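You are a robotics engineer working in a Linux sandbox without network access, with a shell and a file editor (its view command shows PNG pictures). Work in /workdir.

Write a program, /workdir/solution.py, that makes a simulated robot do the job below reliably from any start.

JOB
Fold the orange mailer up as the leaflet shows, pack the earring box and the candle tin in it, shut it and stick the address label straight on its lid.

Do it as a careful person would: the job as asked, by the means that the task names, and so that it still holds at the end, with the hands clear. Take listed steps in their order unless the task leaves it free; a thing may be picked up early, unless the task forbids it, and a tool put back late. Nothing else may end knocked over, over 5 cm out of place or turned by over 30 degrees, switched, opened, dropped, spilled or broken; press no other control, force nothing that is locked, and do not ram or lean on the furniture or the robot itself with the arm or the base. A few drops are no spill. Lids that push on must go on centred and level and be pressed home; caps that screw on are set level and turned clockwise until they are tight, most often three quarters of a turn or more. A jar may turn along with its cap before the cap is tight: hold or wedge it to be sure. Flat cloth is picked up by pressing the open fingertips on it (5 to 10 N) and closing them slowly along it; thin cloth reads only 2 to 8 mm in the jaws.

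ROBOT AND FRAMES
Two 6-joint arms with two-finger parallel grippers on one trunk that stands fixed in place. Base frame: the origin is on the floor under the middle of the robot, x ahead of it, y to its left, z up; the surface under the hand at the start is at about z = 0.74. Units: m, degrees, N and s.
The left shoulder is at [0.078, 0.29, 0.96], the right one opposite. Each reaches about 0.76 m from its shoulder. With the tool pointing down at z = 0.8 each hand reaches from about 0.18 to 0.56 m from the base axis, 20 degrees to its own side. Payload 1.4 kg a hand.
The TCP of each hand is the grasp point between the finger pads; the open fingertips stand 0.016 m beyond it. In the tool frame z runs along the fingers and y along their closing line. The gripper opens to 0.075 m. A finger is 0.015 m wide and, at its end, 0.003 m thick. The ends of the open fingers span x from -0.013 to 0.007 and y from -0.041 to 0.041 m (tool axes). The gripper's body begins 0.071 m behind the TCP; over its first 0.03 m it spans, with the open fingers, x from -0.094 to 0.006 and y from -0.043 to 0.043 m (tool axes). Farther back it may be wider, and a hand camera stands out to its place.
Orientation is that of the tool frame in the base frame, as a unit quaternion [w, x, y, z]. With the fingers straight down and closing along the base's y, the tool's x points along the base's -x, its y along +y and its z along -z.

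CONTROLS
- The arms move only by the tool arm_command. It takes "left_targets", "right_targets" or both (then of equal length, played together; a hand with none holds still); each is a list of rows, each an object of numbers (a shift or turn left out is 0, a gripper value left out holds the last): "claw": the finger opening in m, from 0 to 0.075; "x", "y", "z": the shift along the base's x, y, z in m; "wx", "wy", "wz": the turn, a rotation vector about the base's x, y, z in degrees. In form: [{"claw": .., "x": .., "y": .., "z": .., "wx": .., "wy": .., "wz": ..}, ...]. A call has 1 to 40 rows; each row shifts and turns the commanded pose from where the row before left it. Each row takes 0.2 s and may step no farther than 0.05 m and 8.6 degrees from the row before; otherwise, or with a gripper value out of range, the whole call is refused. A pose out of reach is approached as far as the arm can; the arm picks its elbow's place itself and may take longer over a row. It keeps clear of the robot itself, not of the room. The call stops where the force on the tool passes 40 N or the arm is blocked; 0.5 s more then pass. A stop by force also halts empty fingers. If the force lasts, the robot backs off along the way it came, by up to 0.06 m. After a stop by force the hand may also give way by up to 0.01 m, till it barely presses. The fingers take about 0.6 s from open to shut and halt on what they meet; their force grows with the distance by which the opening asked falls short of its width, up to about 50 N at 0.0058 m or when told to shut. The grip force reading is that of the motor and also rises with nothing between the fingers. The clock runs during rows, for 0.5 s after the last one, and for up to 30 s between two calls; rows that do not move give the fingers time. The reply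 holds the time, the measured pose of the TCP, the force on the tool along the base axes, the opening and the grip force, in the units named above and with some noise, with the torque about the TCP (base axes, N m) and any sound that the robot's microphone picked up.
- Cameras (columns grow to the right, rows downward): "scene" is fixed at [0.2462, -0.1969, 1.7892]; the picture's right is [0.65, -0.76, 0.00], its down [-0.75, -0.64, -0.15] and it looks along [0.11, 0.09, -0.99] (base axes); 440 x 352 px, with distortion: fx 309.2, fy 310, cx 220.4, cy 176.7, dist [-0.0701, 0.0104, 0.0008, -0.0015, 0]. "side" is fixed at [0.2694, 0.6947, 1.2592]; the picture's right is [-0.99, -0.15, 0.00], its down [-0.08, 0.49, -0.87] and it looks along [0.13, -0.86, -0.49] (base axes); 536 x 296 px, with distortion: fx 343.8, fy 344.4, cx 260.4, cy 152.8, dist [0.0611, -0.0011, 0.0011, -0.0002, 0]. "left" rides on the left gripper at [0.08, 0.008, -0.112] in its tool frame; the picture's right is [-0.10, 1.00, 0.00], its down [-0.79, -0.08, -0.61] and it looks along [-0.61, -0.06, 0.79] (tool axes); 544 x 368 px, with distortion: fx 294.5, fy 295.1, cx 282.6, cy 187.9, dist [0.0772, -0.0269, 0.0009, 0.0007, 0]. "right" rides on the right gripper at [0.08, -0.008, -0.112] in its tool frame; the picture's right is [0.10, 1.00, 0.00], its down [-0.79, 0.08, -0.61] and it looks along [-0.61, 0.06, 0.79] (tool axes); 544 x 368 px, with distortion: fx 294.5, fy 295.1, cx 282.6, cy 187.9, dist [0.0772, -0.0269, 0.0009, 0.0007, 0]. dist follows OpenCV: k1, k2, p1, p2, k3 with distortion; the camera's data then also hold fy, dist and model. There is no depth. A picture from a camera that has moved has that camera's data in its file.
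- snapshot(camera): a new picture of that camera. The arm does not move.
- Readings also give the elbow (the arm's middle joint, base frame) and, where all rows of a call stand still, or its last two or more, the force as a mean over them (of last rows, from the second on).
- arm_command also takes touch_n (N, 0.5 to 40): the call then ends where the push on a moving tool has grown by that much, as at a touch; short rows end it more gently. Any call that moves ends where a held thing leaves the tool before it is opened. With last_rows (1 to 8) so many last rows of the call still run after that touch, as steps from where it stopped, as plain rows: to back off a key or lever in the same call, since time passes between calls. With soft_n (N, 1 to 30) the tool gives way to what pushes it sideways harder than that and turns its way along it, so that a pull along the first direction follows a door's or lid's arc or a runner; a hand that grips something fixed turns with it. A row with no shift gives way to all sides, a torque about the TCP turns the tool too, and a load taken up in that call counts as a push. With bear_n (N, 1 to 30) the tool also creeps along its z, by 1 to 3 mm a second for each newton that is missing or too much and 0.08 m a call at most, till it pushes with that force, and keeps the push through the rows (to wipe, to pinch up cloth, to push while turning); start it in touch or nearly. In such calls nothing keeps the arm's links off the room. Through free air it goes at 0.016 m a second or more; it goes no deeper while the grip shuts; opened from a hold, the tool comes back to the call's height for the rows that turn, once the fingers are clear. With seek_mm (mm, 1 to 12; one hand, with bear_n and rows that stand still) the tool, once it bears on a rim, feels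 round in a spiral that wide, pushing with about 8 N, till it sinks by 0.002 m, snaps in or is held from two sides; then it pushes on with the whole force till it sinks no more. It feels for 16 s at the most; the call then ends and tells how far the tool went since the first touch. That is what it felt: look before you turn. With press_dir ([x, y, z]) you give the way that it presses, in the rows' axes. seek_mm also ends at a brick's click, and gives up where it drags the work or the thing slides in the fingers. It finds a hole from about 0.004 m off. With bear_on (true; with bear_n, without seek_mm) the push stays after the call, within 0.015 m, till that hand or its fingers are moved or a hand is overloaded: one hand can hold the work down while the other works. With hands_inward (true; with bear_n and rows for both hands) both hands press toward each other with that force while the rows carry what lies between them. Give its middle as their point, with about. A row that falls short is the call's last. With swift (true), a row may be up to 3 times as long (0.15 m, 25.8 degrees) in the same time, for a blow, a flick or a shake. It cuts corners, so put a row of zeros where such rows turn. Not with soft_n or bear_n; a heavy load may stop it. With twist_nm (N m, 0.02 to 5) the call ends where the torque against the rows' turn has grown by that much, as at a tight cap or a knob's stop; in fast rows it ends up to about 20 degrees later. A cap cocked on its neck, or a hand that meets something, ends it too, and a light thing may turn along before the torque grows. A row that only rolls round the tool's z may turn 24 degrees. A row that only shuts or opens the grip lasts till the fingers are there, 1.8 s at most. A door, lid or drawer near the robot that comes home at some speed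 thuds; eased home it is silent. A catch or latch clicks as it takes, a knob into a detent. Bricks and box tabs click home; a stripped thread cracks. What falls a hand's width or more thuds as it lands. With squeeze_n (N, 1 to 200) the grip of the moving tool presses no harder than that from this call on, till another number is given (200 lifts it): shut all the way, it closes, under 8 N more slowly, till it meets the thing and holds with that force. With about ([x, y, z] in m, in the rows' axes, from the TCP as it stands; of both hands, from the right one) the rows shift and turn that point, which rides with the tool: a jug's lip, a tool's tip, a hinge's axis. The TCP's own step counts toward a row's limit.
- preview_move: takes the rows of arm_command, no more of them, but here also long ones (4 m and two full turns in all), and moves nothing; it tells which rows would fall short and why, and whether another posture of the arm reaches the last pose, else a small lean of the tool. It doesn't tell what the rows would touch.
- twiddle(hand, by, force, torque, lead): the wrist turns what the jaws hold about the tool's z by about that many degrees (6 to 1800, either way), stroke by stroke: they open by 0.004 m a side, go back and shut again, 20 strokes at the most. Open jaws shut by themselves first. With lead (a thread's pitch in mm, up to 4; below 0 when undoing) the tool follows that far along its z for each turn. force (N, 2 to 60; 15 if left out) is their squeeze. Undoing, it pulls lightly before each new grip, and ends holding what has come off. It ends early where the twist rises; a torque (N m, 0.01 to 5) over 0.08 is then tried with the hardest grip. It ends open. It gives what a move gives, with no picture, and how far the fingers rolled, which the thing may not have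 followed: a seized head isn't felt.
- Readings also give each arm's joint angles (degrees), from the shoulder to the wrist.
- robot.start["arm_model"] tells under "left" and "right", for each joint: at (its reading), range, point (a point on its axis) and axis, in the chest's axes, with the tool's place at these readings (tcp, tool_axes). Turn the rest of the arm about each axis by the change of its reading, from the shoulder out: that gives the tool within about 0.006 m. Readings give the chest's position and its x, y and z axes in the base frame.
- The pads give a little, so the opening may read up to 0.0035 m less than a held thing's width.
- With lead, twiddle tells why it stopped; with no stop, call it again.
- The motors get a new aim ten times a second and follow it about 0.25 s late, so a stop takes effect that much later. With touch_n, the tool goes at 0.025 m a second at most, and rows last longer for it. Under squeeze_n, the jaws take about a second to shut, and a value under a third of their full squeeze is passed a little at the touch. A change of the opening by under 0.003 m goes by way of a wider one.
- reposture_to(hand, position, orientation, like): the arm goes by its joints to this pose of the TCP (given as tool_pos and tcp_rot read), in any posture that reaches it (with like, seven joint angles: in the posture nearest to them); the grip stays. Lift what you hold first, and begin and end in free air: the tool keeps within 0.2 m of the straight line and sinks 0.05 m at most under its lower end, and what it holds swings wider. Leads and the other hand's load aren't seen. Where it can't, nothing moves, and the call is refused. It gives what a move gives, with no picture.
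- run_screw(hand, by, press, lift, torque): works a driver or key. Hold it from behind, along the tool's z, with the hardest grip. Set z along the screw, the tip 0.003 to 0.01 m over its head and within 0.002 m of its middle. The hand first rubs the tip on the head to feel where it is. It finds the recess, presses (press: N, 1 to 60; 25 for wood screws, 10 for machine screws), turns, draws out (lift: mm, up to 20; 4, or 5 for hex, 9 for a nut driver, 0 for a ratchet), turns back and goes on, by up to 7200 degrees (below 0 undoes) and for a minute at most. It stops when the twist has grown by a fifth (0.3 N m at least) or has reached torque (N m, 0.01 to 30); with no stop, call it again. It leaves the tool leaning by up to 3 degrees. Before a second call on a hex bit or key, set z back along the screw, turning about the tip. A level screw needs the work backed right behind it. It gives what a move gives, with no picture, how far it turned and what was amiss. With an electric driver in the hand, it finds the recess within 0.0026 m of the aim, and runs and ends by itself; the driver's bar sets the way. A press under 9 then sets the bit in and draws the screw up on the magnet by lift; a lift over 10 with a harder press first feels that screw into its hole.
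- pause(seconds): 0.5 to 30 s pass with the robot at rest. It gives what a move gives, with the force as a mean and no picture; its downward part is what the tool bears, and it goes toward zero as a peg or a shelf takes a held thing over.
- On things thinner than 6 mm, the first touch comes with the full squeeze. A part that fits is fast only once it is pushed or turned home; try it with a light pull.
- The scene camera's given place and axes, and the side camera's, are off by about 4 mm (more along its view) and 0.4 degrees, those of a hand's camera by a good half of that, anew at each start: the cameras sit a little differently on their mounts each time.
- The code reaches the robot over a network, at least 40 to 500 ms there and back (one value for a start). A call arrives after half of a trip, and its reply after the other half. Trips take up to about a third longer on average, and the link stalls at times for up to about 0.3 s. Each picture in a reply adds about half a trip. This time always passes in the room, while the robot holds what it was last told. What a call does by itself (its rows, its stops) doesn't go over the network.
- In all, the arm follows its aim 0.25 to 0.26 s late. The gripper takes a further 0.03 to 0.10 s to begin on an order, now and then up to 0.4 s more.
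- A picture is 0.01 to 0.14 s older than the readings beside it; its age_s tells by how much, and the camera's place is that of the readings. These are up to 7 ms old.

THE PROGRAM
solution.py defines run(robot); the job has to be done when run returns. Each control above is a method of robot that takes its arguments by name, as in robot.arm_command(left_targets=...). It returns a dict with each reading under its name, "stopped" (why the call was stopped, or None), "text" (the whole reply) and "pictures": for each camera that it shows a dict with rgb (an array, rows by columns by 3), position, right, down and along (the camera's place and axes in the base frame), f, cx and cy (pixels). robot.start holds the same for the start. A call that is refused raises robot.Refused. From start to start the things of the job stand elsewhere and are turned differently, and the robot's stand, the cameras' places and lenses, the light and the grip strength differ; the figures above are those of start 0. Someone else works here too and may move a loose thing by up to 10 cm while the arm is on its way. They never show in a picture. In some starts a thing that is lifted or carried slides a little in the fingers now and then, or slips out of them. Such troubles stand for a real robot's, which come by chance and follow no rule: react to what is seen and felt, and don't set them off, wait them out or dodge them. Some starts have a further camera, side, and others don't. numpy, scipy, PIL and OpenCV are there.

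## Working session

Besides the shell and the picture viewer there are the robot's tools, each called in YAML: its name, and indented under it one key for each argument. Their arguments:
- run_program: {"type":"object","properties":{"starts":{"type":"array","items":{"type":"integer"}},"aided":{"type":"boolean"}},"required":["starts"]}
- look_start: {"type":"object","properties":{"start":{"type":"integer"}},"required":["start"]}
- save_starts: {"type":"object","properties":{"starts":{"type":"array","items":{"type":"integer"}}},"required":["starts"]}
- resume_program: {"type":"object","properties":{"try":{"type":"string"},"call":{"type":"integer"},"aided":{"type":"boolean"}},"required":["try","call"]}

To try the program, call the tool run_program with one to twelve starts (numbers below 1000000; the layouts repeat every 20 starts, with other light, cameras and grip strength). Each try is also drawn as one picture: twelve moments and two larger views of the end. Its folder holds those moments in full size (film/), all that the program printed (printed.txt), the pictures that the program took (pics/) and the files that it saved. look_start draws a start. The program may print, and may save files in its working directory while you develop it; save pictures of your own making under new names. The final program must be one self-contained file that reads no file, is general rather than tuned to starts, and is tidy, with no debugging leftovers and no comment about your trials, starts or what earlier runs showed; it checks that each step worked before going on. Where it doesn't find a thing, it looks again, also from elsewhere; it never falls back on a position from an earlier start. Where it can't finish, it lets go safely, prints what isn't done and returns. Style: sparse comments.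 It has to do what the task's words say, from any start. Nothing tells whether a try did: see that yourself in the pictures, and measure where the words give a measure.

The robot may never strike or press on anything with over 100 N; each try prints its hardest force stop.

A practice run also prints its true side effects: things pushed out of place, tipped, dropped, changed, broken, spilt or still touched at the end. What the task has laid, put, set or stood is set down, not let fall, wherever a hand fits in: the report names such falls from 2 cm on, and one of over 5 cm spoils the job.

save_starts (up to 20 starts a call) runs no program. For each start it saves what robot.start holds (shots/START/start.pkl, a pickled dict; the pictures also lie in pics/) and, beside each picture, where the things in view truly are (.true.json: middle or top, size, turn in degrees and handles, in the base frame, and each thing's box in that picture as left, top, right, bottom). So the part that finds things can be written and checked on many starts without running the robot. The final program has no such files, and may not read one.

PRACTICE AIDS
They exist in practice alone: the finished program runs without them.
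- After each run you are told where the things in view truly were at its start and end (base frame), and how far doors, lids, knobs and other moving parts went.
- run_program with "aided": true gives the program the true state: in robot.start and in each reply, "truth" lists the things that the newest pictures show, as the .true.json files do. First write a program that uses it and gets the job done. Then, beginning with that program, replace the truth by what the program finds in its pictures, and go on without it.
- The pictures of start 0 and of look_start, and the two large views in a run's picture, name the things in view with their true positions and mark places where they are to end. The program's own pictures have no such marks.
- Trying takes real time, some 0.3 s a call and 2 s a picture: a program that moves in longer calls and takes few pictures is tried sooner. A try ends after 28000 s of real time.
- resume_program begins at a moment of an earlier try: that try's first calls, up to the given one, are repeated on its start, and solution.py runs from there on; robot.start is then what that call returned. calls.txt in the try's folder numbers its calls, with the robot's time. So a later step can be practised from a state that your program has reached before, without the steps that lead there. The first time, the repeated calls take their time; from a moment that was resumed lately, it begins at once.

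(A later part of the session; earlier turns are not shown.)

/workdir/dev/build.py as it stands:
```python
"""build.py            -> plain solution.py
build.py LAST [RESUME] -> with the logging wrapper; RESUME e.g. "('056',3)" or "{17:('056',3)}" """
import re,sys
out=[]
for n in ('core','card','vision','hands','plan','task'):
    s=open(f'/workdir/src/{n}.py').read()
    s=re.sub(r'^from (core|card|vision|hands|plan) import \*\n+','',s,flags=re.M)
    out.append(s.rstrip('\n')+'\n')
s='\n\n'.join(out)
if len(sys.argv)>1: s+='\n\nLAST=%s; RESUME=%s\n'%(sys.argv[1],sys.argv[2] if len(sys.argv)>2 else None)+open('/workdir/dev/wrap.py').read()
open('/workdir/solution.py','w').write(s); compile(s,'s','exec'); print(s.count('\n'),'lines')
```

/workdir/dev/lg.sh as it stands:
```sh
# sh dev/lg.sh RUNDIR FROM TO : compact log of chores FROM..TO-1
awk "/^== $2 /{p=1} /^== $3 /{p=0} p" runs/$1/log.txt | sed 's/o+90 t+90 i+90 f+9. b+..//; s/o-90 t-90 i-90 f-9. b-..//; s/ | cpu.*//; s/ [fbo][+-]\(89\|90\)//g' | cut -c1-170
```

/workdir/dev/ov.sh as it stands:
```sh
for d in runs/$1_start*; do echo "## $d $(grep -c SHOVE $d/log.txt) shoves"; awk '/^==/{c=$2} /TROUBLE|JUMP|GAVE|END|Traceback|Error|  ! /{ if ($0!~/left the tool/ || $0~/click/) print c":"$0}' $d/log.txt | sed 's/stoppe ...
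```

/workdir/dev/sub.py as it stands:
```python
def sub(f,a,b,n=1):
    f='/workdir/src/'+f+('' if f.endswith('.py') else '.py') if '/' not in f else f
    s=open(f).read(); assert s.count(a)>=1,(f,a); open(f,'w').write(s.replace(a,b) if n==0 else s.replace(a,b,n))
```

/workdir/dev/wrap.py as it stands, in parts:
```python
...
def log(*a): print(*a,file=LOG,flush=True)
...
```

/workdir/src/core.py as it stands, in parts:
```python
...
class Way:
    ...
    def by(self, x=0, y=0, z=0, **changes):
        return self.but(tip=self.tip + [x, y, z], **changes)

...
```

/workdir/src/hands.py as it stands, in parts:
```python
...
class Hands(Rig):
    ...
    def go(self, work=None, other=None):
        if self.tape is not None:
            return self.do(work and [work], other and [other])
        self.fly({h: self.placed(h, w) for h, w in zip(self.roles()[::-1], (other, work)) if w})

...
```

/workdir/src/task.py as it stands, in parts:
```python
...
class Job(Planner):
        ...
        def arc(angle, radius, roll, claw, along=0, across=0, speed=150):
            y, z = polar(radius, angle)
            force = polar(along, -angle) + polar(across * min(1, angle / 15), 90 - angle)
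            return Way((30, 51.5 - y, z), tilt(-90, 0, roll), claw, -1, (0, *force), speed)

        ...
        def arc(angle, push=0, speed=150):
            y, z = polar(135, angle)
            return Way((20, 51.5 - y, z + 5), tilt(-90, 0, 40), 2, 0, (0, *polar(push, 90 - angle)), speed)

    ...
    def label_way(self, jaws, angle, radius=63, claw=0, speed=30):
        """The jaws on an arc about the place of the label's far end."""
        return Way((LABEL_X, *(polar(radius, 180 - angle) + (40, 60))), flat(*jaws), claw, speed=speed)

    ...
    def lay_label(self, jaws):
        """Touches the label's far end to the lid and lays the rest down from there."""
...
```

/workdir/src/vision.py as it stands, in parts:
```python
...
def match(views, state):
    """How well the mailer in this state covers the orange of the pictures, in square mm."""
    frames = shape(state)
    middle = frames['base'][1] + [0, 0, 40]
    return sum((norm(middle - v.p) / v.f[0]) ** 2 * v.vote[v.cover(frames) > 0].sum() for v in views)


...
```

```bash
cd /workdir; OMP_NUM_THREADS=1 python dev/mock.py 16 8; python dev/build.py 19
```

```text
FAIL shutting the lid the mailer cannot be brought within reach
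16 front 168 ss17 21 17 s19 s24 s11 s30 30 30 30 p30 ps30 30 s30 ss-54  | t 746 calls 321 pics 113 cpu 23 bad 0
FAIL shutting the lid the mailer cannot be brought within reach
8 front 261 pps30 30 30 s24 24 28 26 30 30 30 p30 p21 29 25 ss-22  | t 680 calls 291 pics 90 cpu 15 bad 0
2349 lines
```

run_program:
  starts: [42,56,45,28,30,31,32,33]
  aided: true

```text
start 42: the program ran to its end; ended at 1083 s after 665 calls; force stops 0; side effects: none; picture: runs/080_start42/film.png
truly, at the start (base frame, m): orange mailer middle [0.384, 0.085, 0.741], turned -102.0 degrees; earring box middle [0.327, 0.313, 0.748], turned -176.0 degrees; orange mailer inside top [0.388, 0.084, 0.743], turned -102.0 degrees; candle tin middle [0.391, 0.391, 0.748], turned 168.0 degrees; address label middle [0.556, -0.298, 0.815], turned -92.0 degrees; orange mailer right front ear middle [0.285, 0.001, 0.741], turned to -0.0 degrees (shut 90.0, open 0.0); orange mailer left front ear middle [0.329, 0.201, 0.741], turned to -0.0 degrees (shut 90.0, open 0.0); orange mailer right outer wall middle [0.36, -0.025, 0.741], turned to -0.0 degrees (shut 90.0, open 0.0); orange mailer right wall top middle [0.353, -0.057, 0.741], turned to -0.0 degrees (shut 90.0, open 0.0); orange mailer left outer wall middle [0.408, 0.195, 0.741], turned to -0.0 degrees (shut 90.0, open 0.0); orange mailer left wall top middle [0.415, 0.226, 0.741], turned to -0.0 degrees (shut 90.0, open 0.0); orange mailer right inner wall middle [0.347, -0.088, 0.741], turned to -0.0 degrees (shut 90.0, open 0.0); orange mailer left inner wall middle [0.422, 0.257, 0.741], turned to -0.0 degrees (shut 90.0, open 0.0); orange mailer front wall middle [0.306, 0.102, 0.741], turned to 0.0 degrees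 (shut 90.0, open 0.0); orange mailer right back ear middle [0.44, -0.032, 0.741], turned to 0.0 degrees (shut 90.0, open 0.0); orange mailer left back ear middle [0.483, 0.168, 0.741], turned to 0.0 degrees (shut 90.0, open 0.0)
truly, at the end (base frame, m): orange mailer middle [0.405, 0.024, 0.741], turned -69.0 degrees; earring box middle [0.409, -0.007, 0.751], turned -160.0 degrees; orange mailer inside top [0.409, 0.026, 0.743], turned -69.0 degrees; candle tin middle [0.394, 0.048, 0.751], turned 177.0 degrees; address label middle [0.556, -0.298, 0.815], turned -92.0 degrees; orange mailer left lid wing middle [0.42, 0.103, 0.851], turned to 98.7 degrees (shut 90.0, open 0.0); orange mailer left wall top middle [0.377, 0.099, 0.799], turned to 93.7 degrees (shut 90.0, open 0.0); orange mailer tuck flap middle [0.447, 0.04, 0.91], turned to 67.7 degrees (shut 90.0, open 0.0); orange mailer left outer wall middle [0.376, 0.102, 0.771], turned to 89.5 degrees (shut 90.0, open 0.0); orange mailer left inner wall middle [0.378, 0.096, 0.771], turned to 85.6 degrees (shut 90.0, open 0.0); orange mailer left front ear middle [0.35, 0.089, 0.769], turned to 89.4 degrees (shut 90.0, open 0.0); orange mailer right wall top middle [0.434, -0.051, 0.799], turned to 93.5 degrees (shut 90.0, open 0.0); orange mailer right lid wing middle [0.468, -0.024, 0.851], turned to 103.2 degrees (shut 90.0, open 0.0); orange mailer lid middle [0.463, 0.046, 0.849], turned to -0.6 degrees (shut 90.0, open 0.0); orange mailer left back ear middle [0.407, 0.11, 0.771], turned to 89.4 degrees (shut 90.0, open 0.0); orange mailer right front ear middle [0.406, -0.061, 0.769], turned to 89.4 degrees (shut 90.0, open 0.0)
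truly, parts that move: orange mailer right front ear turns from 90 (shut) to 0 (open) degrees: -0 at the start, -0 to 162.8 on the way, 89.4 at the end; orange mailer left front ear turns from 90 (shut) to 0 (open) degrees: -0 at the start, -0 to 161.7 on the way, 89.4 at the end; orange mailer right outer wall turns from 90 (shut) to 0 (open) degrees: -0 at the start, -0.2 to 90.5 on the way, 89.5 at the end; orange mailer right wall top turns from 90 (shut) to 0 (open) degrees: -0 at the start, -0 to 94.3 on the way, 93.5 at the end; orange mailer left outer wall turns from 90 (shut) to 0 (open) degrees: -0 at the start, -0.1 to 90.4 on the way, 89.5 at the end; orange mailer left wall top turns from 90 (shut) to 0 (open) degrees: -0 at the start, -0 to 98.2 on the way, 93.7 at the end; orange mailer right inner wall turns from 90 (shut) to 0 (open) degrees: -0 at the start, -0 to 109.5 on the way, 85.8 at the end; orange mailer left inner wall turns from 90 (shut) to 0 (open) degrees: -0 at the start, -0 to 100.7 on the way, 85.6 at the end
the earring box is not between the fingers
the mailer cannot be brought within reach
the mailer cannot be brought within reach
the mailer cannot be brought within reach
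the mailer cannot be brought within reach
the mailer has not taken the fold
gave up at shutting the lid

start 56: the program ran to its end; ended at 1264 s after 711 calls; force stops 0; side effects: order label is still touched; picture: runs/080_start56/film.png
truly, at the start (base frame, m): orange mailer middle [0.362, 0.062, 0.741], turned 117.0 degrees; earring box middle [0.428, 0.333, 0.748], turned -140.0 degrees; orange mailer inside top [0.358, 0.06, 0.743], turned 117.0 degrees; candle tin middle [0.497, 0.241, 0.748], turned -52.0 degrees; address label middle [0.298, -0.234, 0.815], turned -129.0 degrees; gravestone middle [0.309, 0.62, 0.766], turned -90.0 degrees; chimney middle [0.309, 0.555, 0.76], turned -90.0 degrees; dead tree middle [0.367, 0.61, 0.778], turned -90.0 degrees; orange mailer left lid wing middle [0.261, -0.093, 0.741], turned to 0.0 degrees (shut 90.0, open 0.0); roof bat middle [0.367, 0.525, 0.775], turned -90.0 degrees; chimney middle [0.309, 0.505, 0.76], turned -90.0 degrees; orange mailer left back ear middle [0.337, -0.065, 0.741], turned to 0.0 degrees (shut 90.0, open 0.0); orange mailer lid middle [0.219, -0.01, 0.741], turned to -0.0 degrees (shut 90.0, open 0.0); orange mailer back wall middle [0.29, 0.026, 0.741], turned to -0.0 degrees (shut 90.0, open 0.0); post holder middle [0.367, 0.565, 0.747], turned -90.0 degrees; orange mailer tuck flap middle [0.152, -0.044, 0.741], turned to -0.0 degrees (shut 90.0, open 0.0)
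truly, at the end (base frame, m): orange mailer middle [0.451, 0.077, 0.741], turned -90.0 degrees; earring box middle [0.443, 0.049, 0.751], turned 179.0 degrees; orange mailer inside top [0.455, 0.077, 0.743], turned -90.0 degrees; candle tin middle [0.44, 0.111, 0.751], turned -81.0 degrees; address label middle [0.2, -0.23, 1.007], turned 179.0 degrees; orange mailer left lid wing middle [0.475, 0.146, 0.846], turned to 97.9 degrees (shut 90.0, open 0.0); orange mailer tuck flap middle [0.462, 0.077, 0.896], turned to 85.1 degrees (shut 90.0, open 0.0); orange mailer left wall top middle [0.452, 0.157, 0.8], turned to 90.3 degrees (shut 90.0, open 0.0); orange mailer left front ear middle [0.419, 0.157, 0.771], turned to 89.4 degrees (shut 90.0, open 0.0); orange mailer left outer wall middle [0.452, 0.16, 0.771], turned to 89.5 degrees (shut 90.0, open 0.0); orange mailer left inner wall middle [0.451, 0.153, 0.771], turned to 89.0 degrees (shut 90.0, open 0.0); orange mailer lid middle [0.495, 0.076, 0.849], turned to 8.8 degrees (shut 90.0, open 0.0); orange mailer left back ear middle [0.481, 0.157, 0.769], turned to 89.4 degrees (shut 90.0, open 0.0); orange mailer front wall middle [0.396, 0.077, 0.77], turned to 83.7 degrees (shut 90.0, open 0.0); orange mailer right lid wing middle [0.474, 0.001, 0.846], turned to 80.3 degrees (shut 90.0, open 0.0); orange mailer back wall middle [0.502, 0.076, 0.771], turned to 90.0 degrees (shut 90.0, open 0.0)
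truly, parts that move: orange mailer left lid wing turns from 90 (shut) to 0 (open) degrees: 0 at the start, 0 to 163.3 on the way, 97.9 at the end; orange mailer left back ear turns from 90 (shut) to 0 (open) degrees: 0 at the start, -1.5 to 152.8 on the way, 89.4 at the end; orange mailer lid turns from 90 (shut) to 0 (open) degrees: -0 at the start, -19.2 to 26.2 on the way, 8.8 at the end; orange mailer back wall turns from 90 (shut) to 0 (open) degrees: -0 at the start, -0 to 139.1 on the way, 90 at the end; orange mailer tuck flap turns from 90 (shut) to 0 (open) degrees: -0 at the start, -0.1 to 157.2 on the way, 85.1 at the end; orange mailer left outer wall turns from 90 (shut) to 0 (open) degrees: -0 at the start, -4.3 to 90.5 on the way, 89.5 at the end; orange mailer left wall top turns from 90 (shut) to 0 (open) degrees: -0 at the start, -0.7 to 93.4 on the way, 90.3 at the end; orange mailer right inner wall turns from 90 (shut) to 0 (open) degrees: -0 at the start, -0 to 108.7 on the way, 88.1 at the end
the candle tin is not between the fingers
the lid does not follow the fingers
gap left 8.5 44.0 [-287.   12.  191.]
gap right 6.75 44.0 [311. -21. 179.]
near [-1.  0.  0.  0.] 0.7723811
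left [-3. -0. -2. -1.] 0.059744157
the mailer has been moved
the mailer does not look as it should
the right hand cannot reach [458.  66. 132.]
the right hand cannot reach [458.  66. 132.]
the right hand cannot reach [458.  66. 132.]
the right hand cannot reach [458.  66. 132.]
the right hand cannot reach [458.  66. 132.]
the label is not seen on the lid
gave up at the address label

start 45: the program ran to its end; ended at 1089 s after 611 calls; force stops 0; side effects: none; picture: runs/080_start45/film.png
truly, at the start (base frame, m): orange mailer middle [0.326, -0.079, 0.741], turned -56.0 degrees; earring box middle [0.432, 0.186, 0.748], turned 62.0 degrees; orange mailer inside top [0.329, -0.076, 0.743], turned -56.0 degrees; candle tin middle [0.411, 0.35, 0.748], turned 77.0 degrees; address label middle [0.332, -0.368, 0.815], turned -114.0 degrees; orange mailer left back ear middle [0.334, 0.051, 0.741], turned to 0.0 degrees (shut 90.0, open 0.0); orange mailer left inner wall middle [0.227, 0.067, 0.741], turned to -0.0 degrees (shut 90.0, open 0.0); orange mailer right front ear middle [0.318, -0.208, 0.741], turned to -0.0 degrees (shut 90.0, open 0.0); orange mailer left wall top middle [0.244, 0.041, 0.741], turned to -0.0 degrees (shut 90.0, open 0.0); orange mailer front wall middle [0.26, -0.124, 0.741], turned to 0.0 degrees (shut 90.0, open 0.0); orange mailer left lid wing middle [0.406, 0.088, 0.741], turned to 0.0 degrees (shut 90.0, open 0.0); orange mailer left outer wall middle [0.263, 0.014, 0.741], turned to -0.0 degrees (shut 90.0, open 0.0); orange mailer right outer wall middle [0.389, -0.172, 0.741], turned to -0.0 degrees (shut 90.0, open 0.0); orange mailer right wall top middle [0.407, -0.198, 0.741], turned to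 -0.0 degrees (shut 90.0, open 0.0); orange mailer right inner wall middle [0.425, -0.224, 0.741], turned to -0.0 degrees (shut 90.0, open 0.0); orange mailer back wall middle [0.393, -0.033, 0.741], turned to -0.0 degrees (shut 90.0, open 0.0)
truly, at the end (base frame, m): orange mailer middle [0.425, 0.025, 0.741], turned -84.0 degrees; earring box middle [0.425, -0.003, 0.751], turned 5.0 degrees; orange mailer inside top [0.429, 0.026, 0.743], turned -84.0 degrees; candle tin middle [0.417, 0.057, 0.751], turned 23.0 degrees; address label middle [0.43, 0.016, 0.799], turned -84.0 degrees; orange mailer left front ear middle [0.386, 0.102, 0.771], turned to 89.4 degrees (shut 90.0, open 0.0); orange mailer left wall top middle [0.417, 0.105, 0.799], turned to 92.9 degrees (shut 90.0, open 0.0); label feeder middle [0.374, -0.386, 0.777], turned -114.0 degrees; orange mailer left outer wall middle [0.417, 0.108, 0.771], turned to 89.5 degrees (shut 90.0, open 0.0); orange mailer left inner wall middle [0.418, 0.101, 0.771], turned to 86.4 degrees (shut 90.0, open 0.0); orange mailer left lid wing middle [0.419, 0.094, 0.776], turned to 98.2 degrees (shut 90.0, open 0.0); orange mailer right front ear middle [0.401, -0.058, 0.771], turned to 89.4 degrees (shut 90.0, open 0.0); orange mailer front wall middle [0.371, 0.02, 0.77], turned to 84.7 degrees (shut 90.0, open 0.0); orange mailer tuck flap middle [0.376, 0.02, 0.769], turned to 88.1 degrees (shut 90.0, open 0.0); chimney middle [0.359, 0.455, 0.76], turned -90.0 degrees; orange mailer right wall top middle [0.433, -0.055, 0.799], turned to 94.0 degrees (shut 90.0, open 0.0)
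truly, parts that move: orange mailer left back ear turns from 90 (shut) to 0 (open) degrees: 0 at the start, 0 to 154.6 on the way, 89.5 at the end; orange mailer left inner wall turns from 90 (shut) to 0 (open) degrees: -0 at the start, -0 to 109 on the way, 86.4 at the end; orange mailer right front ear turns from 90 (shut) to 0 (open) degrees: -0 at the start, -0 to 161.5 on the way, 89.4 at the end; orange mailer left wall top turns from 90 (shut) to 0 (open) degrees: -0 at the start, -0 to 98.1 on the way, 92.9 at the end; orange mailer front wall turns from 90 (shut) to 0 (open) degrees: 0 at the start, 0 to 106 on the way, 84.7 at the end; orange mailer left lid wing turns from 90 (shut) to 0 (open) degrees: 0 at the start, -1.3 to 164.3 on the way, 98.2 at the end; orange mailer left outer wall turns from 90 (shut) to 0 (open) degrees: -0 at the start, -0.3 to 90.4 on the way, 89.5 at the end; orange mailer right outer wall turns from 90 (shut) to 0 (open) degrees: -0 at the start, -0.2 to 90.4 on the way, 89.5 at the end
the candle tin is not between the fingers
gap left 7.75 7.75 [-297.  -22.  174.]
near [ 2. -0.  0. -2.] 0.6841249
left [ 2.  4. -7. -0.] 0.04532339
label [7. 3. 0.] -0.75 0.97362816
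gap left 7.5 7.75 [-297.  -21.  174.]
reached the end

start 28: the program ran to its end; ended at 1207 s after 767 calls; force stops 0; side effects: none; picture: runs/080_start28/film.png
truly, at the start (base frame, m): orange mailer middle [0.375, -0.06, 0.741], turned -86.0 degrees; earring box middle [0.475, 0.165, 0.748], turned 147.0 degrees; orange mailer inside top [0.379, -0.06, 0.743], turned -86.0 degrees; candle tin middle [0.529, 0.257, 0.748], turned 33.0 degrees; address label middle [0.5, -0.362, 0.815], turned -108.0 degrees; orange mailer right front ear middle [0.303, -0.168, 0.741], turned to -0.0 degrees (shut 90.0, open 0.0); orange mailer front wall middle [0.295, -0.066, 0.741], turned to 0.0 degrees (shut 90.0, open 0.0); orange mailer right outer wall middle [0.383, -0.172, 0.741], turned to -0.0 degrees (shut 90.0, open 0.0); orange mailer right wall top middle [0.385, -0.204, 0.741], turned to -0.0 degrees (shut 90.0, open 0.0); chimney middle [0.409, 0.455, 0.76], turned -90.0 degrees; chimney middle [0.409, 0.505, 0.76], turned -90.0 degrees; orange mailer right inner wall middle [0.388, -0.236, 0.741], turned to -0.0 degrees (shut 90.0, open 0.0); roof bat middle [0.467, 0.475, 0.775], turned -90.0 degrees; orange mailer right back ear middle [0.461, -0.156, 0.741], turned to 0.0 degrees (shut 90.0, open 0.0); orange mailer left front ear middle [0.289, 0.037, 0.741], turned to -0.0 degrees (shut 90.0, open 0.0); gravestone middle [0.409, 0.57, 0.766], turned -90.0 degrees
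truly, at the end (base frame, m): orange mailer middle [0.401, 0.021, 0.741], turned -90.0 degrees; earring box middle [0.393, -0.009, 0.751], turned -180.0 degrees; orange mailer inside top [0.405, 0.021, 0.743], turned -90.0 degrees; candle tin middle [0.393, 0.047, 0.751], turned 40.0 degrees; address label middle [0.5, -0.362, 0.815], turned -108.0 degrees; orange mailer left lid wing middle [0.441, 0.092, 0.851], turned to 94.1 degrees (shut 90.0, open 0.0); orange mailer left wall top middle [0.401, 0.102, 0.799], turned to 93.6 degrees (shut 90.0, open 0.0); orange mailer right lid wing middle [0.443, -0.045, 0.851], turned to 103.1 degrees (shut 90.0, open 0.0); orange mailer tuck flap middle [0.445, 0.022, 0.911], turned to 66.1 degrees (shut 90.0, open 0.0); orange mailer left front ear middle [0.371, 0.101, 0.769], turned to 89.4 degrees (shut 90.0, open 0.0); orange mailer right wall top middle [0.402, -0.059, 0.799], turned to 93.4 degrees (shut 90.0, open 0.0); orange mailer left outer wall middle [0.401, 0.105, 0.771], turned to 89.5 degrees (shut 90.0, open 0.0); orange mailer left inner wall middle [0.401, 0.098, 0.771], turned to 85.7 degrees (shut 90.0, open 0.0); orange mailer left back ear middle [0.432, 0.102, 0.771], turned to 89.4 degrees (shut 90.0, open 0.0); orange mailer right front ear middle [0.373, -0.059, 0.769], turned to 89.4 degrees (shut 90.0, open 0.0); orange mailer lid middle [0.463, 0.022, 0.849], turned to -0.0 degrees (shut 90.0, open 0.0)
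truly, parts that move: orange mailer right front ear turns from 90 (shut) to 0 (open) degrees: -0 at the start, -0 to 161.6 on the way, 89.4 at the end; orange mailer front wall turns from 90 (shut) to 0 (open) degrees: 0 at the start, 0 to 106.2 on the way, 89.6 at the end; orange mailer right outer wall turns from 90 (shut) to 0 (open) degrees: -0 at the start, -0.3 to 90.4 on the way, 89.5 at the end; orange mailer right wall top turns from 90 (shut) to 0 (open) degrees: -0 at the start, -0 to 94.3 on the way, 93.4 at the end; orange mailer right inner wall turns from 90 (shut) to 0 (open) degrees: -0 at the start, -0 to 110.6 on the way, 85.8 at the end; orange mailer right back ear turns from 90 (shut) to 0 (open) degrees: 0 at the start, -4.8 to 147.9 on the way, 89.4 at the end; orange mailer left front ear turns from 90 (shut) to 0 (open) degrees: -0 at the start, -0 to 163.1 on the way, 89.4 at the end; orange mailer back wall turns from 90 (shut) to 0 (open) degrees: -0 at the start, -0 to 138.3 on the way, 84.7 at the end
the candle tin is not between the fingers
the mailer cannot be brought within reach
the mailer cannot be brought within reach
the mailer cannot be brought within reach
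the mailer cannot be brought within reach
the mailer has not taken the fold
gave up at shutting the lid

start 30: the program ran to its end; ended at 1322 s after 699 calls; force stops 0; side effects: none; picture: runs/080_start30/film.png
truly, at the start (base frame, m): orange mailer middle [0.466, 0.025, 0.741], turned 129.0 degrees; earring box middle [0.421, 0.339, 0.748], turned -159.0 degrees; orange mailer inside top [0.463, 0.022, 0.743], turned 129.0 degrees; candle tin middle [0.525, 0.221, 0.748], turned -77.0 degrees; address label middle [0.562, -0.357, 0.815], turned -62.0 degrees; orange mailer right inner wall middle [0.354, 0.161, 0.741], turned to -0.0 degrees (shut 90.0, open 0.0); orange mailer tuck flap middle [0.285, -0.124, 0.741], turned to -0.0 degrees (shut 90.0, open 0.0); orange mailer right wall top middle [0.374, 0.137, 0.741], turned to -0.0 degrees (shut 90.0, open 0.0); orange mailer lid middle [0.343, -0.076, 0.741], turned to -0.0 degrees (shut 90.0, open 0.0); orange mailer right outer wall middle [0.395, 0.112, 0.741], turned to -0.0 degrees (shut 90.0, open 0.0); orange mailer right back ear middle [0.34, 0.054, 0.741], turned to 0.0 degrees (shut 90.0, open 0.0); orange mailer right lid wing middle [0.284, -0.004, 0.741], turned to 0.0 degrees (shut 90.0, open 0.0); orange mailer right front ear middle [0.462, 0.154, 0.741], turned to -0.0 degrees (shut 90.0, open 0.0); orange mailer left lid wing middle [0.402, -0.148, 0.741], turned to 0.0 degrees (shut 90.0, open 0.0); orange mailer back wall middle [0.404, -0.026, 0.741], turned to -0.0 degrees (shut 90.0, open 0.0); orange mailer left back ear middle [0.47, -0.104, 0.741], turned to 0.0 degrees (shut 90.0, open 0.0)
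truly, at the end (base frame, m): orange mailer middle [0.425, -0.004, 0.741], turned -61.0 degrees; earring box middle [0.434, -0.031, 0.751], turned -150.0 degrees; orange mailer inside top [0.429, -0.002, 0.743], turned -61.0 degrees; candle tin middle [0.405, 0.017, 0.751], turned -47.0 degrees; address label middle [0.562, -0.357, 0.815], turned -62.0 degrees; orange mailer left lid wing middle [0.426, 0.077, 0.851], turned to 93.7 degrees (shut 90.0, open 0.0); orange mailer tuck flap middle [0.464, 0.018, 0.911], turned to 65.0 degrees (shut 90.0, open 0.0); orange mailer left wall top middle [0.386, 0.066, 0.799], turned to 93.9 degrees (shut 90.0, open 0.0); orange mailer lid middle [0.479, 0.026, 0.849], turned to -0.3 degrees (shut 90.0, open 0.0); orange mailer left outer wall middle [0.384, 0.069, 0.771], turned to 89.5 degrees (shut 90.0, open 0.0); orange mailer left inner wall middle [0.388, 0.062, 0.771], turned to 85.4 degrees (shut 90.0, open 0.0); orange mailer left back ear middle [0.414, 0.081, 0.771], turned to 89.4 degrees (shut 90.0, open 0.0); orange mailer right wall top middle [0.465, -0.074, 0.799], turned to 93.6 degrees (shut 90.0, open 0.0); orange mailer right lid wing middle [0.495, -0.044, 0.851], turned to 99.4 degrees (shut 90.0, open 0.0); orange mailer left front ear middle [0.361, 0.051, 0.769], turned to 89.4 degrees (shut 90.0, open 0.0); orange mailer front wall middle [0.38, -0.03, 0.77], turned to 89.5 degrees (shut 90.0, open 0.0)
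truly, parts that move: orange mailer right inner wall turns from 90 (shut) to 0 (open) degrees: -0 at the start, -0 to 109.3 on the way, 85.7 at the end; orange mailer tuck flap turns from 90 (shut) to 0 (open) degrees: -0 at the start, -0.1 to 123.7 on the way, 65 at the end; orange mailer right wall top turns from 90 (shut) to 0 (open) degrees: -0 at the start, -0 to 94.3 on the way, 93.6 at the end; orange mailer lid turns from 90 (shut) to 0 (open) degrees: -0 at the start, -9.7 to 18.3 on the way, -0.3 at the end; orange mailer right outer wall turns from 90 (shut) to 0 (open) degrees: -0 at the start, -0.3 to 90.4 on the way, 89.5 at the end; orange mailer right back ear turns from 90 (shut) to 0 (open) degrees: 0 at the start, -1 to 151.1 on the way, 89.4 at the end; orange mailer right lid wing turns from 90 (shut) to 0 (open) degrees: 0 at the start, 0 to 165.9 on the way, 99.4 at the end; orange mailer right front ear turns from 90 (shut) to 0 (open) degrees: -0 at the start, -0 to 163.2 on the way, 89.4 at the end
the mailer cannot be brought within reach
the mailer cannot be brought within reach
the mailer cannot be brought within reach
the mailer cannot be brought within reach
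the mailer has not taken the fold
gave up at shutting the lid

start 31: the program ran to its end; ended at 1220 s after 651 calls; force stops 0; side effects: none; picture: runs/080_start31/film.png
truly, at the start (base frame, m): orange mailer middle [0.372, 0.114, 0.741], turned -136.0 degrees; earring box middle [0.343, 0.383, 0.748], turned 75.0 degrees; orange mailer inside top [0.375, 0.111, 0.743], turned -136.0 degrees; candle tin middle [0.485, 0.355, 0.748], turned 147.0 degrees; address label middle [0.455, -0.201, 0.815], turned -94.0 degrees; orange mailer right wall top middle [0.267, 0.014, 0.741], turned to -0.0 degrees (shut 90.0, open 0.0); orange mailer right inner wall middle [0.244, -0.008, 0.741], turned to -0.0 degrees (shut 90.0, open 0.0); orange mailer right outer wall middle [0.291, 0.036, 0.741], turned to -0.0 degrees (shut 90.0, open 0.0); orange mailer right back ear middle [0.353, -0.014, 0.741], turned to 0.0 degrees (shut 90.0, open 0.0); orange mailer right front ear middle [0.243, 0.1, 0.741], turned to -0.0 degrees (shut 90.0, open 0.0); orange mailer right lid wing middle [0.415, -0.066, 0.741], turned to 0.0 degrees (shut 90.0, open 0.0); orange mailer back wall middle [0.428, 0.055, 0.741], turned to -0.0 degrees (shut 90.0, open 0.0); orange mailer front wall middle [0.317, 0.172, 0.741], turned to 0.0 degrees (shut 90.0, open 0.0); orange mailer left front ear middle [0.392, 0.242, 0.741], turned to -0.0 degrees (shut 90.0, open 0.0); orange mailer lid middle [0.482, -0.002, 0.741], turned to -0.0 degrees (shut 90.0, open 0.0); chimney middle [0.309, 0.555, 0.76], turned -90.0 degrees
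truly, at the end (base frame, m): orange mailer middle [0.401, 0.026, 0.741], turned -60.0 degrees; earring box middle [0.411, -0.003, 0.751], turned 29.0 degrees; orange mailer inside top [0.404, 0.028, 0.743], turned -60.0 degrees; candle tin middle [0.383, 0.049, 0.751], turned -163.0 degrees; address label middle [0.409, 0.019, 0.799], turned -61.0 degrees; orange mailer left wall top middle [0.361, 0.096, 0.799], turned to 92.8 degrees (shut 90.0, open 0.0); orange mailer left front ear middle [0.335, 0.081, 0.77], turned to 89.4 degrees (shut 90.0, open 0.0); orange mailer left outer wall middle [0.359, 0.099, 0.771], turned to 89.5 degrees (shut 90.0, open 0.0); orange mailer left inner wall middle [0.363, 0.093, 0.771], turned to 86.4 degrees (shut 90.0, open 0.0); orange mailer left lid wing middle [0.367, 0.087, 0.776], turned to 96.9 degrees (shut 90.0, open 0.0); orange mailer left back ear middle [0.386, 0.11, 0.769], turned to 89.5 degrees (shut 90.0, open 0.0); orange mailer front wall middle [0.355, 0.0, 0.77], turned to 88.1 degrees (shut 90.0, open 0.0); orange mailer lid middle [0.401, 0.026, 0.797], turned to 91.3 degrees (shut 90.0, open 0.0); orange mailer tuck flap middle [0.358, 0.002, 0.769], turned to 88.2 degrees (shut 90.0, open 0.0); orange mailer right front ear middle [0.414, -0.058, 0.77], turned to 89.4 degrees (shut 90.0, open 0.0); orange mailer right wall top middle [0.44, -0.044, 0.799], turned to 93.1 degrees (shut 90.0, open 0.0)
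truly, parts that move: orange mailer right wall top turns from 90 (shut) to 0 (open) degrees: -0 at the start, -0 to 95.1 on the way, 93.1 at the end; orange mailer right inner wall turns from 90 (shut) to 0 (open) degrees: -0 at the start, -0 to 108.8 on the way, 86.2 at the end; orange mailer right outer wall turns from 90 (shut) to 0 (open) degrees: -0 at the start, -0.2 to 90.5 on the way, 89.5 at the end; orange mailer right back ear turns from 90 (shut) to 0 (open) degrees: 0 at the start, -1.1 to 151.1 on the way, 89.5 at the end; orange mailer right front ear turns from 90 (shut) to 0 (open) degrees: -0 at the start, -0 to 163.1 on the way, 89.4 at the end; orange mailer right lid wing turns from 90 (shut) to 0 (open) degrees: 0 at the start, 0 to 172 on the way, 103.1 at the end; orange mailer back wall turns from 90 (shut) to 0 (open) degrees: -0 at the start, -0 to 138.1 on the way, 91.3 at the end; orange mailer front wall turns from 90 (shut) to 0 (open) degrees: 0 at the start, 0 to 105.5 on the way, 88.1 at the end
gap left 8.25 6.75 [-323.   -7.  189.]
near [ 1.  2. -0. -2.] 0.8263849
left [ -1. -12.   4.  -5.] 0.017896932
held [-4.  4.  0.] 0.65324575
label [9. 4. 0.] -2.0999999999999943 0.97996926
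gap left 8.5 6.75 [-324.   -9.  188.]
reached the end

start 32: the program ran to its end; ended at 2019 s after 1122 calls; force stops 2, the hardest at 40 N; side effects: none; picture: runs/080_start32/film.png
truly, at the start (base frame, m): orange mailer middle [0.407, -0.006, 0.741], turned -42.0 degrees; earring box middle [0.275, 0.22, 0.748], turned 23.0 degrees; orange mailer inside top [0.41, -0.003, 0.743], turned -42.0 degrees; candle tin middle [0.358, 0.33, 0.748], turned 79.0 degrees; address label middle [0.485, -0.417, 0.815], turned -69.0 degrees; orange mailer front wall middle [0.353, -0.066, 0.741], turned to 0.0 degrees (shut 90.0, open 0.0); orange mailer left front ear middle [0.278, 0.003, 0.741], turned to -0.0 degrees (shut 90.0, open 0.0); orange mailer right front ear middle [0.43, -0.133, 0.741], turned to -0.0 degrees (shut 90.0, open 0.0); orange mailer left inner wall middle [0.276, 0.112, 0.741], turned to -0.0 degrees (shut 90.0, open 0.0); orange mailer left wall top middle [0.299, 0.091, 0.741], turned to -0.0 degrees (shut 90.0, open 0.0); orange mailer left back ear middle [0.384, 0.121, 0.741], turned to 0.0 degrees (shut 90.0, open 0.0); orange mailer left outer wall middle [0.323, 0.069, 0.741], turned to -0.0 degrees (shut 90.0, open 0.0); orange mailer right outer wall middle [0.491, -0.081, 0.741], turned to -0.0 degrees (shut 90.0, open 0.0); orange mailer left lid wing middle [0.445, 0.175, 0.741], turned to 0.0 degrees (shut 90.0, open 0.0); orange mailer right wall top middle [0.515, -0.103, 0.741], turned to -0.0 degrees (shut 90.0, open 0.0); orange mailer back wall middle [0.461, 0.054, 0.741], turned to -0.0 degrees (shut 90.0, open 0.0)
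truly, at the end (base frame, m): orange mailer middle [0.428, 0.058, 0.741], turned -60.0 degrees; earring box middle [0.437, 0.03, 0.751], turned -150.0 degrees; orange mailer inside top [0.431, 0.06, 0.743], turned -60.0 degrees; candle tin middle [0.407, 0.079, 0.751], turned 10.0 degrees; address label middle [0.485, -0.417, 0.815], turned -69.0 degrees; orange mailer left lid wing middle [0.429, 0.14, 0.851], turned to 93.6 degrees (shut 90.0, open 0.0); orange mailer left wall top middle [0.388, 0.128, 0.799], turned to 92.2 degrees (shut 90.0, open 0.0); orange mailer tuck flap middle [0.468, 0.081, 0.912], turned to 63.2 degrees (shut 90.0, open 0.0); orange mailer left outer wall middle [0.386, 0.131, 0.771], turned to 89.5 degrees (shut 90.0, open 0.0); orange mailer lid middle [0.482, 0.089, 0.849], turned to -0.2 degrees (shut 90.0, open 0.0); orange mailer left inner wall middle [0.39, 0.125, 0.771], turned to 87.1 degrees (shut 90.0, open 0.0); orange mailer left back ear middle [0.416, 0.144, 0.771], turned to 89.4 degrees (shut 90.0, open 0.0); orange mailer left front ear middle [0.363, 0.113, 0.769], turned to 89.4 degrees (shut 90.0, open 0.0); orange mailer right wall top middle [0.468, -0.011, 0.799], turned to 91.5 degrees (shut 90.0, open 0.0); orange mailer right lid wing middle [0.498, 0.021, 0.851], turned to 103.0 degrees (shut 90.0, open 0.0); orange mailer front wall middle [0.383, 0.033, 0.77], turned to 89.3 degrees (shut 90.0, open 0.0)
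truly, parts that move: orange mailer front wall turns from 90 (shut) to 0 (open) degrees: 0 at the start, 0 to 105.8 on the way, 89.3 at the end; orange mailer left front ear turns from 90 (shut) to 0 (open) degrees: -0 at the start, -0 to 161.6 on the way, 89.4 at the end; orange mailer right front ear turns from 90 (shut) to 0 (open) degrees: -0 at the start, -0 to 161.9 on the way, 89.4 at the end; orange mailer left inner wall turns from 90 (shut) to 0 (open) degrees: -0 at the start, -0 to 111.8 on the way, 87.1 at the end; orange mailer left wall top turns from 90 (shut) to 0 (open) degrees: -0 at the start, -0.1 to 98.1 on the way, 92.2 at the end; orange mailer left back ear turns from 90 (shut) to 0 (open) degrees: 0 at the start, -0.9 to 154 on the way, 89.4 at the end; orange mailer left outer wall turns from 90 (shut) to 0 (open) degrees: -0 at the start, -0.3 to 90.4 on the way, 89.5 at the end; orange mailer right outer wall turns from 90 (shut) to 0 (open) degrees: -0 at the start, -0.2 to 90.5 on the way, 89.5 at the end
the earring box is not where it was
the earring box is not where it was
the earring box is not where it was
the earring box is not where it was
the earring box could not be set aside
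the earring box is not where it was
a move was stopped: stopped in row 4 (left hand): the force on the tool passed its limit at 40 N (the readings are from after the stop); the commanded pose is now the measured one
a move was stopped: stopped in row 4 (left hand): the force on the tool passed its limit at 40 N (the readings are from after the stop); the commanded pose is now the measured one
the mailer cannot be brought within reach
the mailer cannot be brought within reach
the mailer cannot be brought within reach
the mailer cannot be brought within reach
the mailer has not taken the fold
gave up at shutting the lid

start 33: the program ran to its end; ended at 1080 s after 613 calls; force stops 0; side effects: none; picture: runs/080_start33/film.png
truly, at the start (base frame, m): orange mailer middle [0.394, 0.019, 0.741], turned -64.0 degrees; earring box middle [0.353, 0.428, 0.748], turned -166.0 degrees; orange mailer inside top [0.398, 0.02, 0.743], turned -64.0 degrees; candle tin middle [0.437, 0.302, 0.748], turned -103.0 degrees; address label middle [0.59, -0.266, 0.815], turned -105.0 degrees; orange mailer front wall middle [0.322, -0.016, 0.741], turned to 0.0 degrees (shut 90.0, open 0.0); orange mailer left inner wall middle [0.317, 0.177, 0.741], turned to -0.0 degrees (shut 90.0, open 0.0); orange mailer right front ear middle [0.368, -0.108, 0.741], turned to -0.0 degrees (shut 90.0, open 0.0); orange mailer left wall top middle [0.331, 0.149, 0.741], turned to -0.0 degrees (shut 90.0, open 0.0); orange mailer left outer wall middle [0.345, 0.12, 0.741], turned to -0.0 degrees (shut 90.0, open 0.0); orange mailer left front ear middle [0.278, 0.076, 0.741], turned to -0.0 degrees (shut 90.0, open 0.0); orange mailer left back ear middle [0.421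, 0.145, 0.741], turned to 0.0 degrees (shut 90.0, open 0.0); orange mailer right outer wall middle [0.443, -0.083, 0.741], turned to -0.0 degrees (shut 90.0, open 0.0); orange mailer right wall top middle [0.457, -0.112, 0.741], turned to -0.0 degrees (shut 90.0, open 0.0); orange mailer right inner wall middle [0.471, -0.14, 0.741], turned to -0.0 degrees (shut 90.0, open 0.0); orange mailer left lid wing middle [0.497, 0.172, 0.741], turned to 0.0 degrees (shut 90.0, open 0.0)
truly, at the end (base frame, m): orange mailer middle [0.45, 0.02, 0.741], turned -100.0 degrees; earring box middle [0.439, -0.008, 0.751], turned 170.0 degrees; orange mailer inside top [0.454, 0.019, 0.743], turned -100.0 degrees; candle tin middle [0.45, 0.049, 0.751], turned -115.0 degrees; address label middle [0.59, -0.266, 0.815], turned -105.0 degrees; orange mailer right lid wing middle [0.479, -0.054, 0.851], turned to 102.0 degrees (shut 90.0, open 0.0); orange mailer right wall top middle [0.436, -0.059, 0.799], turned to 93.2 degrees (shut 90.0, open 0.0); orange mailer left lid wing middle [0.503, 0.082, 0.851], turned to 95.1 degrees (shut 90.0, open 0.0); orange mailer left wall top middle [0.464, 0.099, 0.799], turned to 93.4 degrees (shut 90.0, open 0.0); orange mailer tuck flap middle [0.494, 0.012, 0.91], turned to 67.8 degrees (shut 90.0, open 0.0); orange mailer right front ear middle [0.407, -0.054, 0.769], turned to 89.4 degrees (shut 90.0, open 0.0); orange mailer left front ear middle [0.435, 0.104, 0.769], turned to 89.4 degrees (shut 90.0, open 0.0); orange mailer right outer wall middle [0.435, -0.062, 0.771], turned to 89.5 degrees (shut 90.0, open 0.0); orange mailer right inner wall middle [0.436, -0.055, 0.771], turned to 86.1 degrees (shut 90.0, open 0.0); orange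 mailer left outer wall middle [0.464, 0.102, 0.771], turned to 89.5 degrees (shut 90.0, open 0.0); orange mailer left inner wall middle [0.463, 0.095, 0.771], turned to 85.9 degrees (shut 90.0, open 0.0)
truly, parts that move: orange mailer front wall turns from 90 (shut) to 0 (open) degrees: 0 at the start, 0 to 105.8 on the way, 89.2 at the end; orange mailer left inner wall turns from 90 (shut) to 0 (open) degrees: -0 at the start, -0 to 108.7 on the way, 85.9 at the end; orange mailer right front ear turns from 90 (shut) to 0 (open) degrees: -0 at the start, -0 to 161.8 on the way, 89.4 at the end; orange mailer left wall top turns from 90 (shut) to 0 (open) degrees: -0 at the start, -0 to 98.3 on the way, 93.4 at the end; orange mailer left outer wall turns from 90 (shut) to 0 (open) degrees: -0 at the start, -0.2 to 90.3 on the way, 89.5 at the end; orange mailer left front ear turns from 90 (shut) to 0 (open) degrees: -0 at the start, -0 to 162.8 on the way, 89.4 at the end; orange mailer left back ear turns from 90 (shut) to 0 (open) degrees: 0 at the start, -0.5 to 152.2 on the way, 89.4 at the end; orange mailer right outer wall turns from 90 (shut) to 0 (open) degrees: -0 at the start, -0.1 to 90.4 on the way, 89.5 at the end
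the mailer cannot be brought within reach
the mailer cannot be brought within reach
the mailer cannot be brought within reach
the mailer cannot be brought within reach
the mailer has not taken the fold
gave up at shutting the lid
```

```bash
cd /workdir; cat > /tmp/e.py <<'EOF'
import sys; sys.path.insert(0,'dev')
from sub import sub
sub('task',"""        self.go(arc(dip).by(z=30))
""","")
sub('task',"""                self.lay_label((*jaws[:2], jaws[2] - spin * (abs(spin) > 6)) if spin else jaws)
""","""                square = (*jaws[:2], jaws[2] - spin * (abs(spin) > 6)) if spin else jaws
                self.go(self.label_way(square, jaws[0]).by(z=30))
                self.lay_label(square)
""")
EOF
python /tmp/e.py; OMP_NUM_THREADS=1 python dev/mock.py 16 8; sh dev/ov.sh 080 | grep -v "within reach" | cut -c1-120
```

```text
16 front 168 ss17 21 17 s19 s24 s11 s30 30 30 30 p30 ps30 30 s30 s18 18 20  | t 877 calls 360 pics 125 cpu 25 bad 0
8 front 261 pps30 30 30 s24 24 28 26 30 30 30 p30 p21 29 25 s18 18 29  | t 816 calls 331 pics 102 cpu 18 bad 0
## runs/080_start28 19 shoves
6:  ! 252 heard: click
7:  ! 290 heard: click
11:  JUMP 360 candle tin (-68 -67)
11:  TROUBLE 364 the candle tin is not between the fingers
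15:  TROUBLE 767 the mailer has not taken the fold
15:GAVE UP shutting the lid
## runs/080_start30 16 shoves
6:  ! 238 heard: click
7:  ! 275 heard: click
15:  TROUBLE 699 the mailer has not taken the fold
15:GAVE UP shutting the lid
## runs/080_start31 8 shoves
6:  ! 281 heard: click
7:  ! 335 heard: click
19:END 651 1219.7
label [9. 4. 0.] -2.0999999999999943 0.97996926
## runs/080_start32 32 shoves
1:  TROUBLE 52 the earring box is not where it was
1:  TROUBLE 68 the earring box is not where it was
1:  TROUBLE 84 the earring box is not where it was
1:  TROUBLE 100 the earring box is not where it was
1:  TROUBLE 113 the earring box could not be set aside
1:  TROUBLE 121 the earring box is not where it was
6:  ! 406 heard: click
7:  ! 423 stopped in row 4 (left hand): the force on the tool passed its limit at 40 N
7:  TROUBLE 423 a move was stopped: stopped in row 4 (left hand): the force on the tool passed its limit at 40 N
7:  ! 435 stopped in row 4 (left hand): the force on the tool passed its limit at 40 N
7:  TROUBLE 435 a move was stopped: stopped in row 4 (left hand): the force on the tool passed its limit at 40 N
7:  ! 482 heard: click
15:  TROUBLE 1122 the mailer has not taken the fold
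15:GAVE UP shutting the lid
## runs/080_start33 11 shoves
6:  ! 236 heard: click
7:  ! 275 heard: click
15:  TROUBLE 613 the mailer has not taken the fold
15:GAVE UP shutting the lid
## runs/080_start42 13 shoves
6:  ! 265 heard: click
7:  ! 302 heard: click
10:  JUMP 346 earring box (56 50)
10:  TROUBLE 350 the earring box is not between the fingers
15:  TROUBLE 665 the mailer has not taken the fold
15:GAVE UP shutting the lid
## runs/080_start45 4 shoves
1:  JUMP 67 candle tin (-73 -7)
1:  TROUBLE 71 the candle tin is not between the fingers
6:  ! 258 heard: click
7:  ! 315 heard: click
19:END 611 1089.0
label [7. 3. 0.] -0.75 0.97362816
## runs/080_start56 10 shoves
1:  JUMP 54 candle tin (3 -64)
1:  TROUBLE 57 the candle tin is not between the fingers
2:  JUMP 142 orange mailer (16 -46)
6:  ! 300 heard: click
7:  ! 353 heard: click
15:  TROUBLE 609 the lid does not follow the fingers
17:  TROUBLE 663 the mailer has been moved
17:  TROUBLE 668 the mailer does not look as it should
17:  TROUBLE 677 the right hand cannot reach [458.  66. 132.]
17:  TROUBLE 683 the right hand cannot reach [458.  66. 132.]
17:  TROUBLE 689 the right hand cannot reach [458.  66. 132.]
17:  ! 690 right hand out of reach, : row 1 (row 1: joint 4 at its end (1 is at the shoulder); short by 0.005 m and 0.0 
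17:  TROUBLE 696 the right hand cannot reach [458.  66. 132.]
17:  ! 697 right hand out of reach, : row 1 (row 1: joint 4 at its end (1 is at the shoulder); short by 0.008 m and 1.0 
17:  TROUBLE 703 the right hand cannot reach [458.  66. 132.]
17:  ! 704 right hand out of reach, : row 1 (row 1: joint 4 at its end (1 is at the shoulder); short by 0.007 m and 1.0 
17:  TROUBLE 709 the label is not seen on the lid
17:  ! 710 right hand out of reach, : row 1 (row 1: joint 4 at its end (1 is at the shoulder); short by 0.007 m and 1.0 
17:GAVE UP the address label
```

```bash
cd /workdir; for d in runs/080_*; do python - $d <<'EOF'
import sys,re
d=sys.argv[1]; out={}; last='r'
top={'r':0,'l':0}; inn={'r':0,'l':0}
for l in open(d+'/log.txt'):
    for h,s in (('r',r'\+'),('l','-')):
        if 'LOOK' in l: continue
        m=re.search(r' t'+s+r'(\d+)',l); top[h]=m[1] if m else top[h]
        m=re.search(r' i'+s+r'(\d+)',l); inn[h]=m[1] if m else inn[h]
    if 'click' in l: out.setdefault(last,[]).append('CLICK')
    m=re.match(r' +\d+ ([lr])\(-?79 37 14\) e\((\S+) (\S+) (\S+)\).*?F\((\S+) (\S+) (\S+)\) o([\d.]+)',l)
    if m: last=m[1]; out.setdefault(last,[]).append('%s/%s:%s'%(m[8],m[7],top[last]))
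for h,v in out.items(): print(d[5:].replace('start',''),h,*v[1::3],'|',*v[-2:])
EOF
done; sh dev/lg.sh 080_start56 15 17 | cut -c1-175 | head -70
```

```text
080_28 r 9.3/8:72 13.6/25:85 | 9.4/26:81 13.6/25:85
080_28 l CLICK 12.7/25:91 | 9.4/25:91 12.7/25:91
080_30 r 10.2/14:69 10.2/10:69 9.1/7:71 12.8/24:80 | CLICK 12.8/24:80
080_30 l 9.5/8:73 13.1/24:91 | 9.1/24:87 13.1/24:91
080_31 r 10.3/7:77 12.6/25:90 | 9.5/26:88 12.6/25:90
080_31 l 12.8/0:70 13.2/23:91 | 10.2/26:91 13.2/23:91
080_32 r 11.8/8:50 11.0/6:52 9.1/4:55 8.8/4:61 8.7/2:65 8.9/1:70 14.9/10:72 9.9/26:86 | 9.9/26:86 12.8/27:89
080_32 l 9.1/7:74 13.3/22:91 | 9.2/21:91 13.3/22:91
080_33 r 9.0/8:68 CLICK 12.7/22:86 | 8.6/23:82 12.7/22:86
080_33 l CLICK 12.4/26:90 | 9.4/26:90 12.4/26:90
080_42 r 10.2/10:69 10.1/10:69 9.0/10:71 13.0/26:83 | CLICK 13.0/26:83
080_42 l 9.2/7:80 13.6/26:92 | 9.3/28:91 13.6/26:92
080_45 r 9.0/9:68 8.9/9:72 12.9/26:81 | CLICK 12.9/26:81
080_45 l 9.8/11:70 9.0/10:71 13.1/24:93 | CLICK 13.1/24:93
080_56 r 10.5/9:70 8.8/7:72 13.0/22:83 | CLICK 13.0/22:83
080_56 l 9.5/7:72 13.5/25:90 | 9.6/26:90 13.5/25:90
== 15 shutting the lid call 589 t 1057 cpu 63
  AT 589 (421 79 -80) s -1 leeway 1
  LOOK 592 r (421 80 -80)  F89 B83 T69  w+82  w-98 | true (-1 -5 -0) F90 L-1 T69 t+90 i+89 w+80 t-91 w-98
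    595 r(78 -8 70) e(1 -1 -1) F(1 -1 0) o1.3 | (-1 -5 -0) L-1
    596 r(78 -8 60) e(1 -2 0) F(1 0 14) o0.6 | (-1 -5 -0) 
  LOOK 599 r (420 81 -80)  F89 B83 T69  w+81  w-98 | true (-0 -4 -0) F90 B84 T69 t+90 i+89 w+80 w-98
    602 l(0 83 174) e(2 0 0) F(1 3 0) o35.9 | (-0 -4 -0) T75
    603 l(0 80 145) e(2 2 4) F(-0 -0 4) o35.9 | (-0 -4 -0) T130
    604 l(0 60 143) e(-0 -3 -14)r(-1 1 -1) F(2 4 4) o26.2 | (-0 -4 -0) L7 T145
    605 l(-0 43 137) e(-0 6 -11) F(3 2 4) o26.2 | (-0 -4 -0) B88
    606 l(0 27 129) e(-0 17 -5)r(3 0 0) F(1 4 4) o26.2 | (-0 -4 -0) B90
    607 l(0 12 117) e(-0 22 5)r(4 0 1) F(-0 3 4) o26.6 | (-0 -4 -0) B91 L14 T149
    608 l(-0 1 106) e(0 22 11)r(4 -0 1) F(-0 3 5) o26.6 | (-0 -4 -0) L25
    609 l(0 -5 97) e(-0 29 21)r(6 -1 2) F(1 4 4) o26.7 | (-1 -5 -0) T157 t+95 i+85 w+83
  TROUBLE 609 the lid does not follow the fingers
    614 l(-39 -25 187) e(1 5 3) F(1 2 0) o52.8 | (-1 -5 1) L11 T90
  LOOK 619 l r (421 82 -79)  F94 B79 L102 T73  w+90  w-90 | true (-0 -6 0) L11 T90 t+95 i+85 w+83 t-90 w-96
== 16 pressing the lid home call 619 t 1102 cpu 69
  AT 619 (421 82 -79) s 1 leeway 13
  LOOK 622 (430 79 -82)  F94 B78 L102 T71  w+90  w-90 | true (-1 -5 -1) F90 L9 T94 t+95 t-90 i-89 w-96
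    625 r(42 -74 44) e(2 -1 -3) F(0 -1 1) o2.1 l(-22 -15 84) e(0 -1 -0) F(-1 -1 1) o3.0 | (10 14 -5) T94
    626 l(-22 -15 60) e(-11 -3 -24)r(-0 3 0) F(1 3 4) o1.5 | (10 16 -7) F84
    627 r(42 -56 44) e(2 -2 -3) F(1 -2 0) o2.1 | (10 16 -7) 
    628 r(42 -54 44) e(2 5 3) F(1 -5 1) o1.8 l(-22 -19 60) e(-14 -13 -25)r(-2 4 0) F(-0 6 6) o1.0 | (8 11 -3) t+92 i+88
    629 r(42 -91 66) e(1 -1 -1) F(-3 1 -1) o2.0 l(-22 -19 60) e(-13 -9 -24)r(-1 3 0) F(0 2 2) o1.6 | (8 10 -3) T117
    631 l(-22 -19 105) e(1 1 1) F(1 2 -1) o1.6 | (8 12 -4) L7 T89
  LOOK 637 l r (444 81 -87)  F84 B91 L92 T85  w+90  w-90 | true (0 -4 -1) L7 T89 t+91 w+83 t-90 i-89 w-98
```

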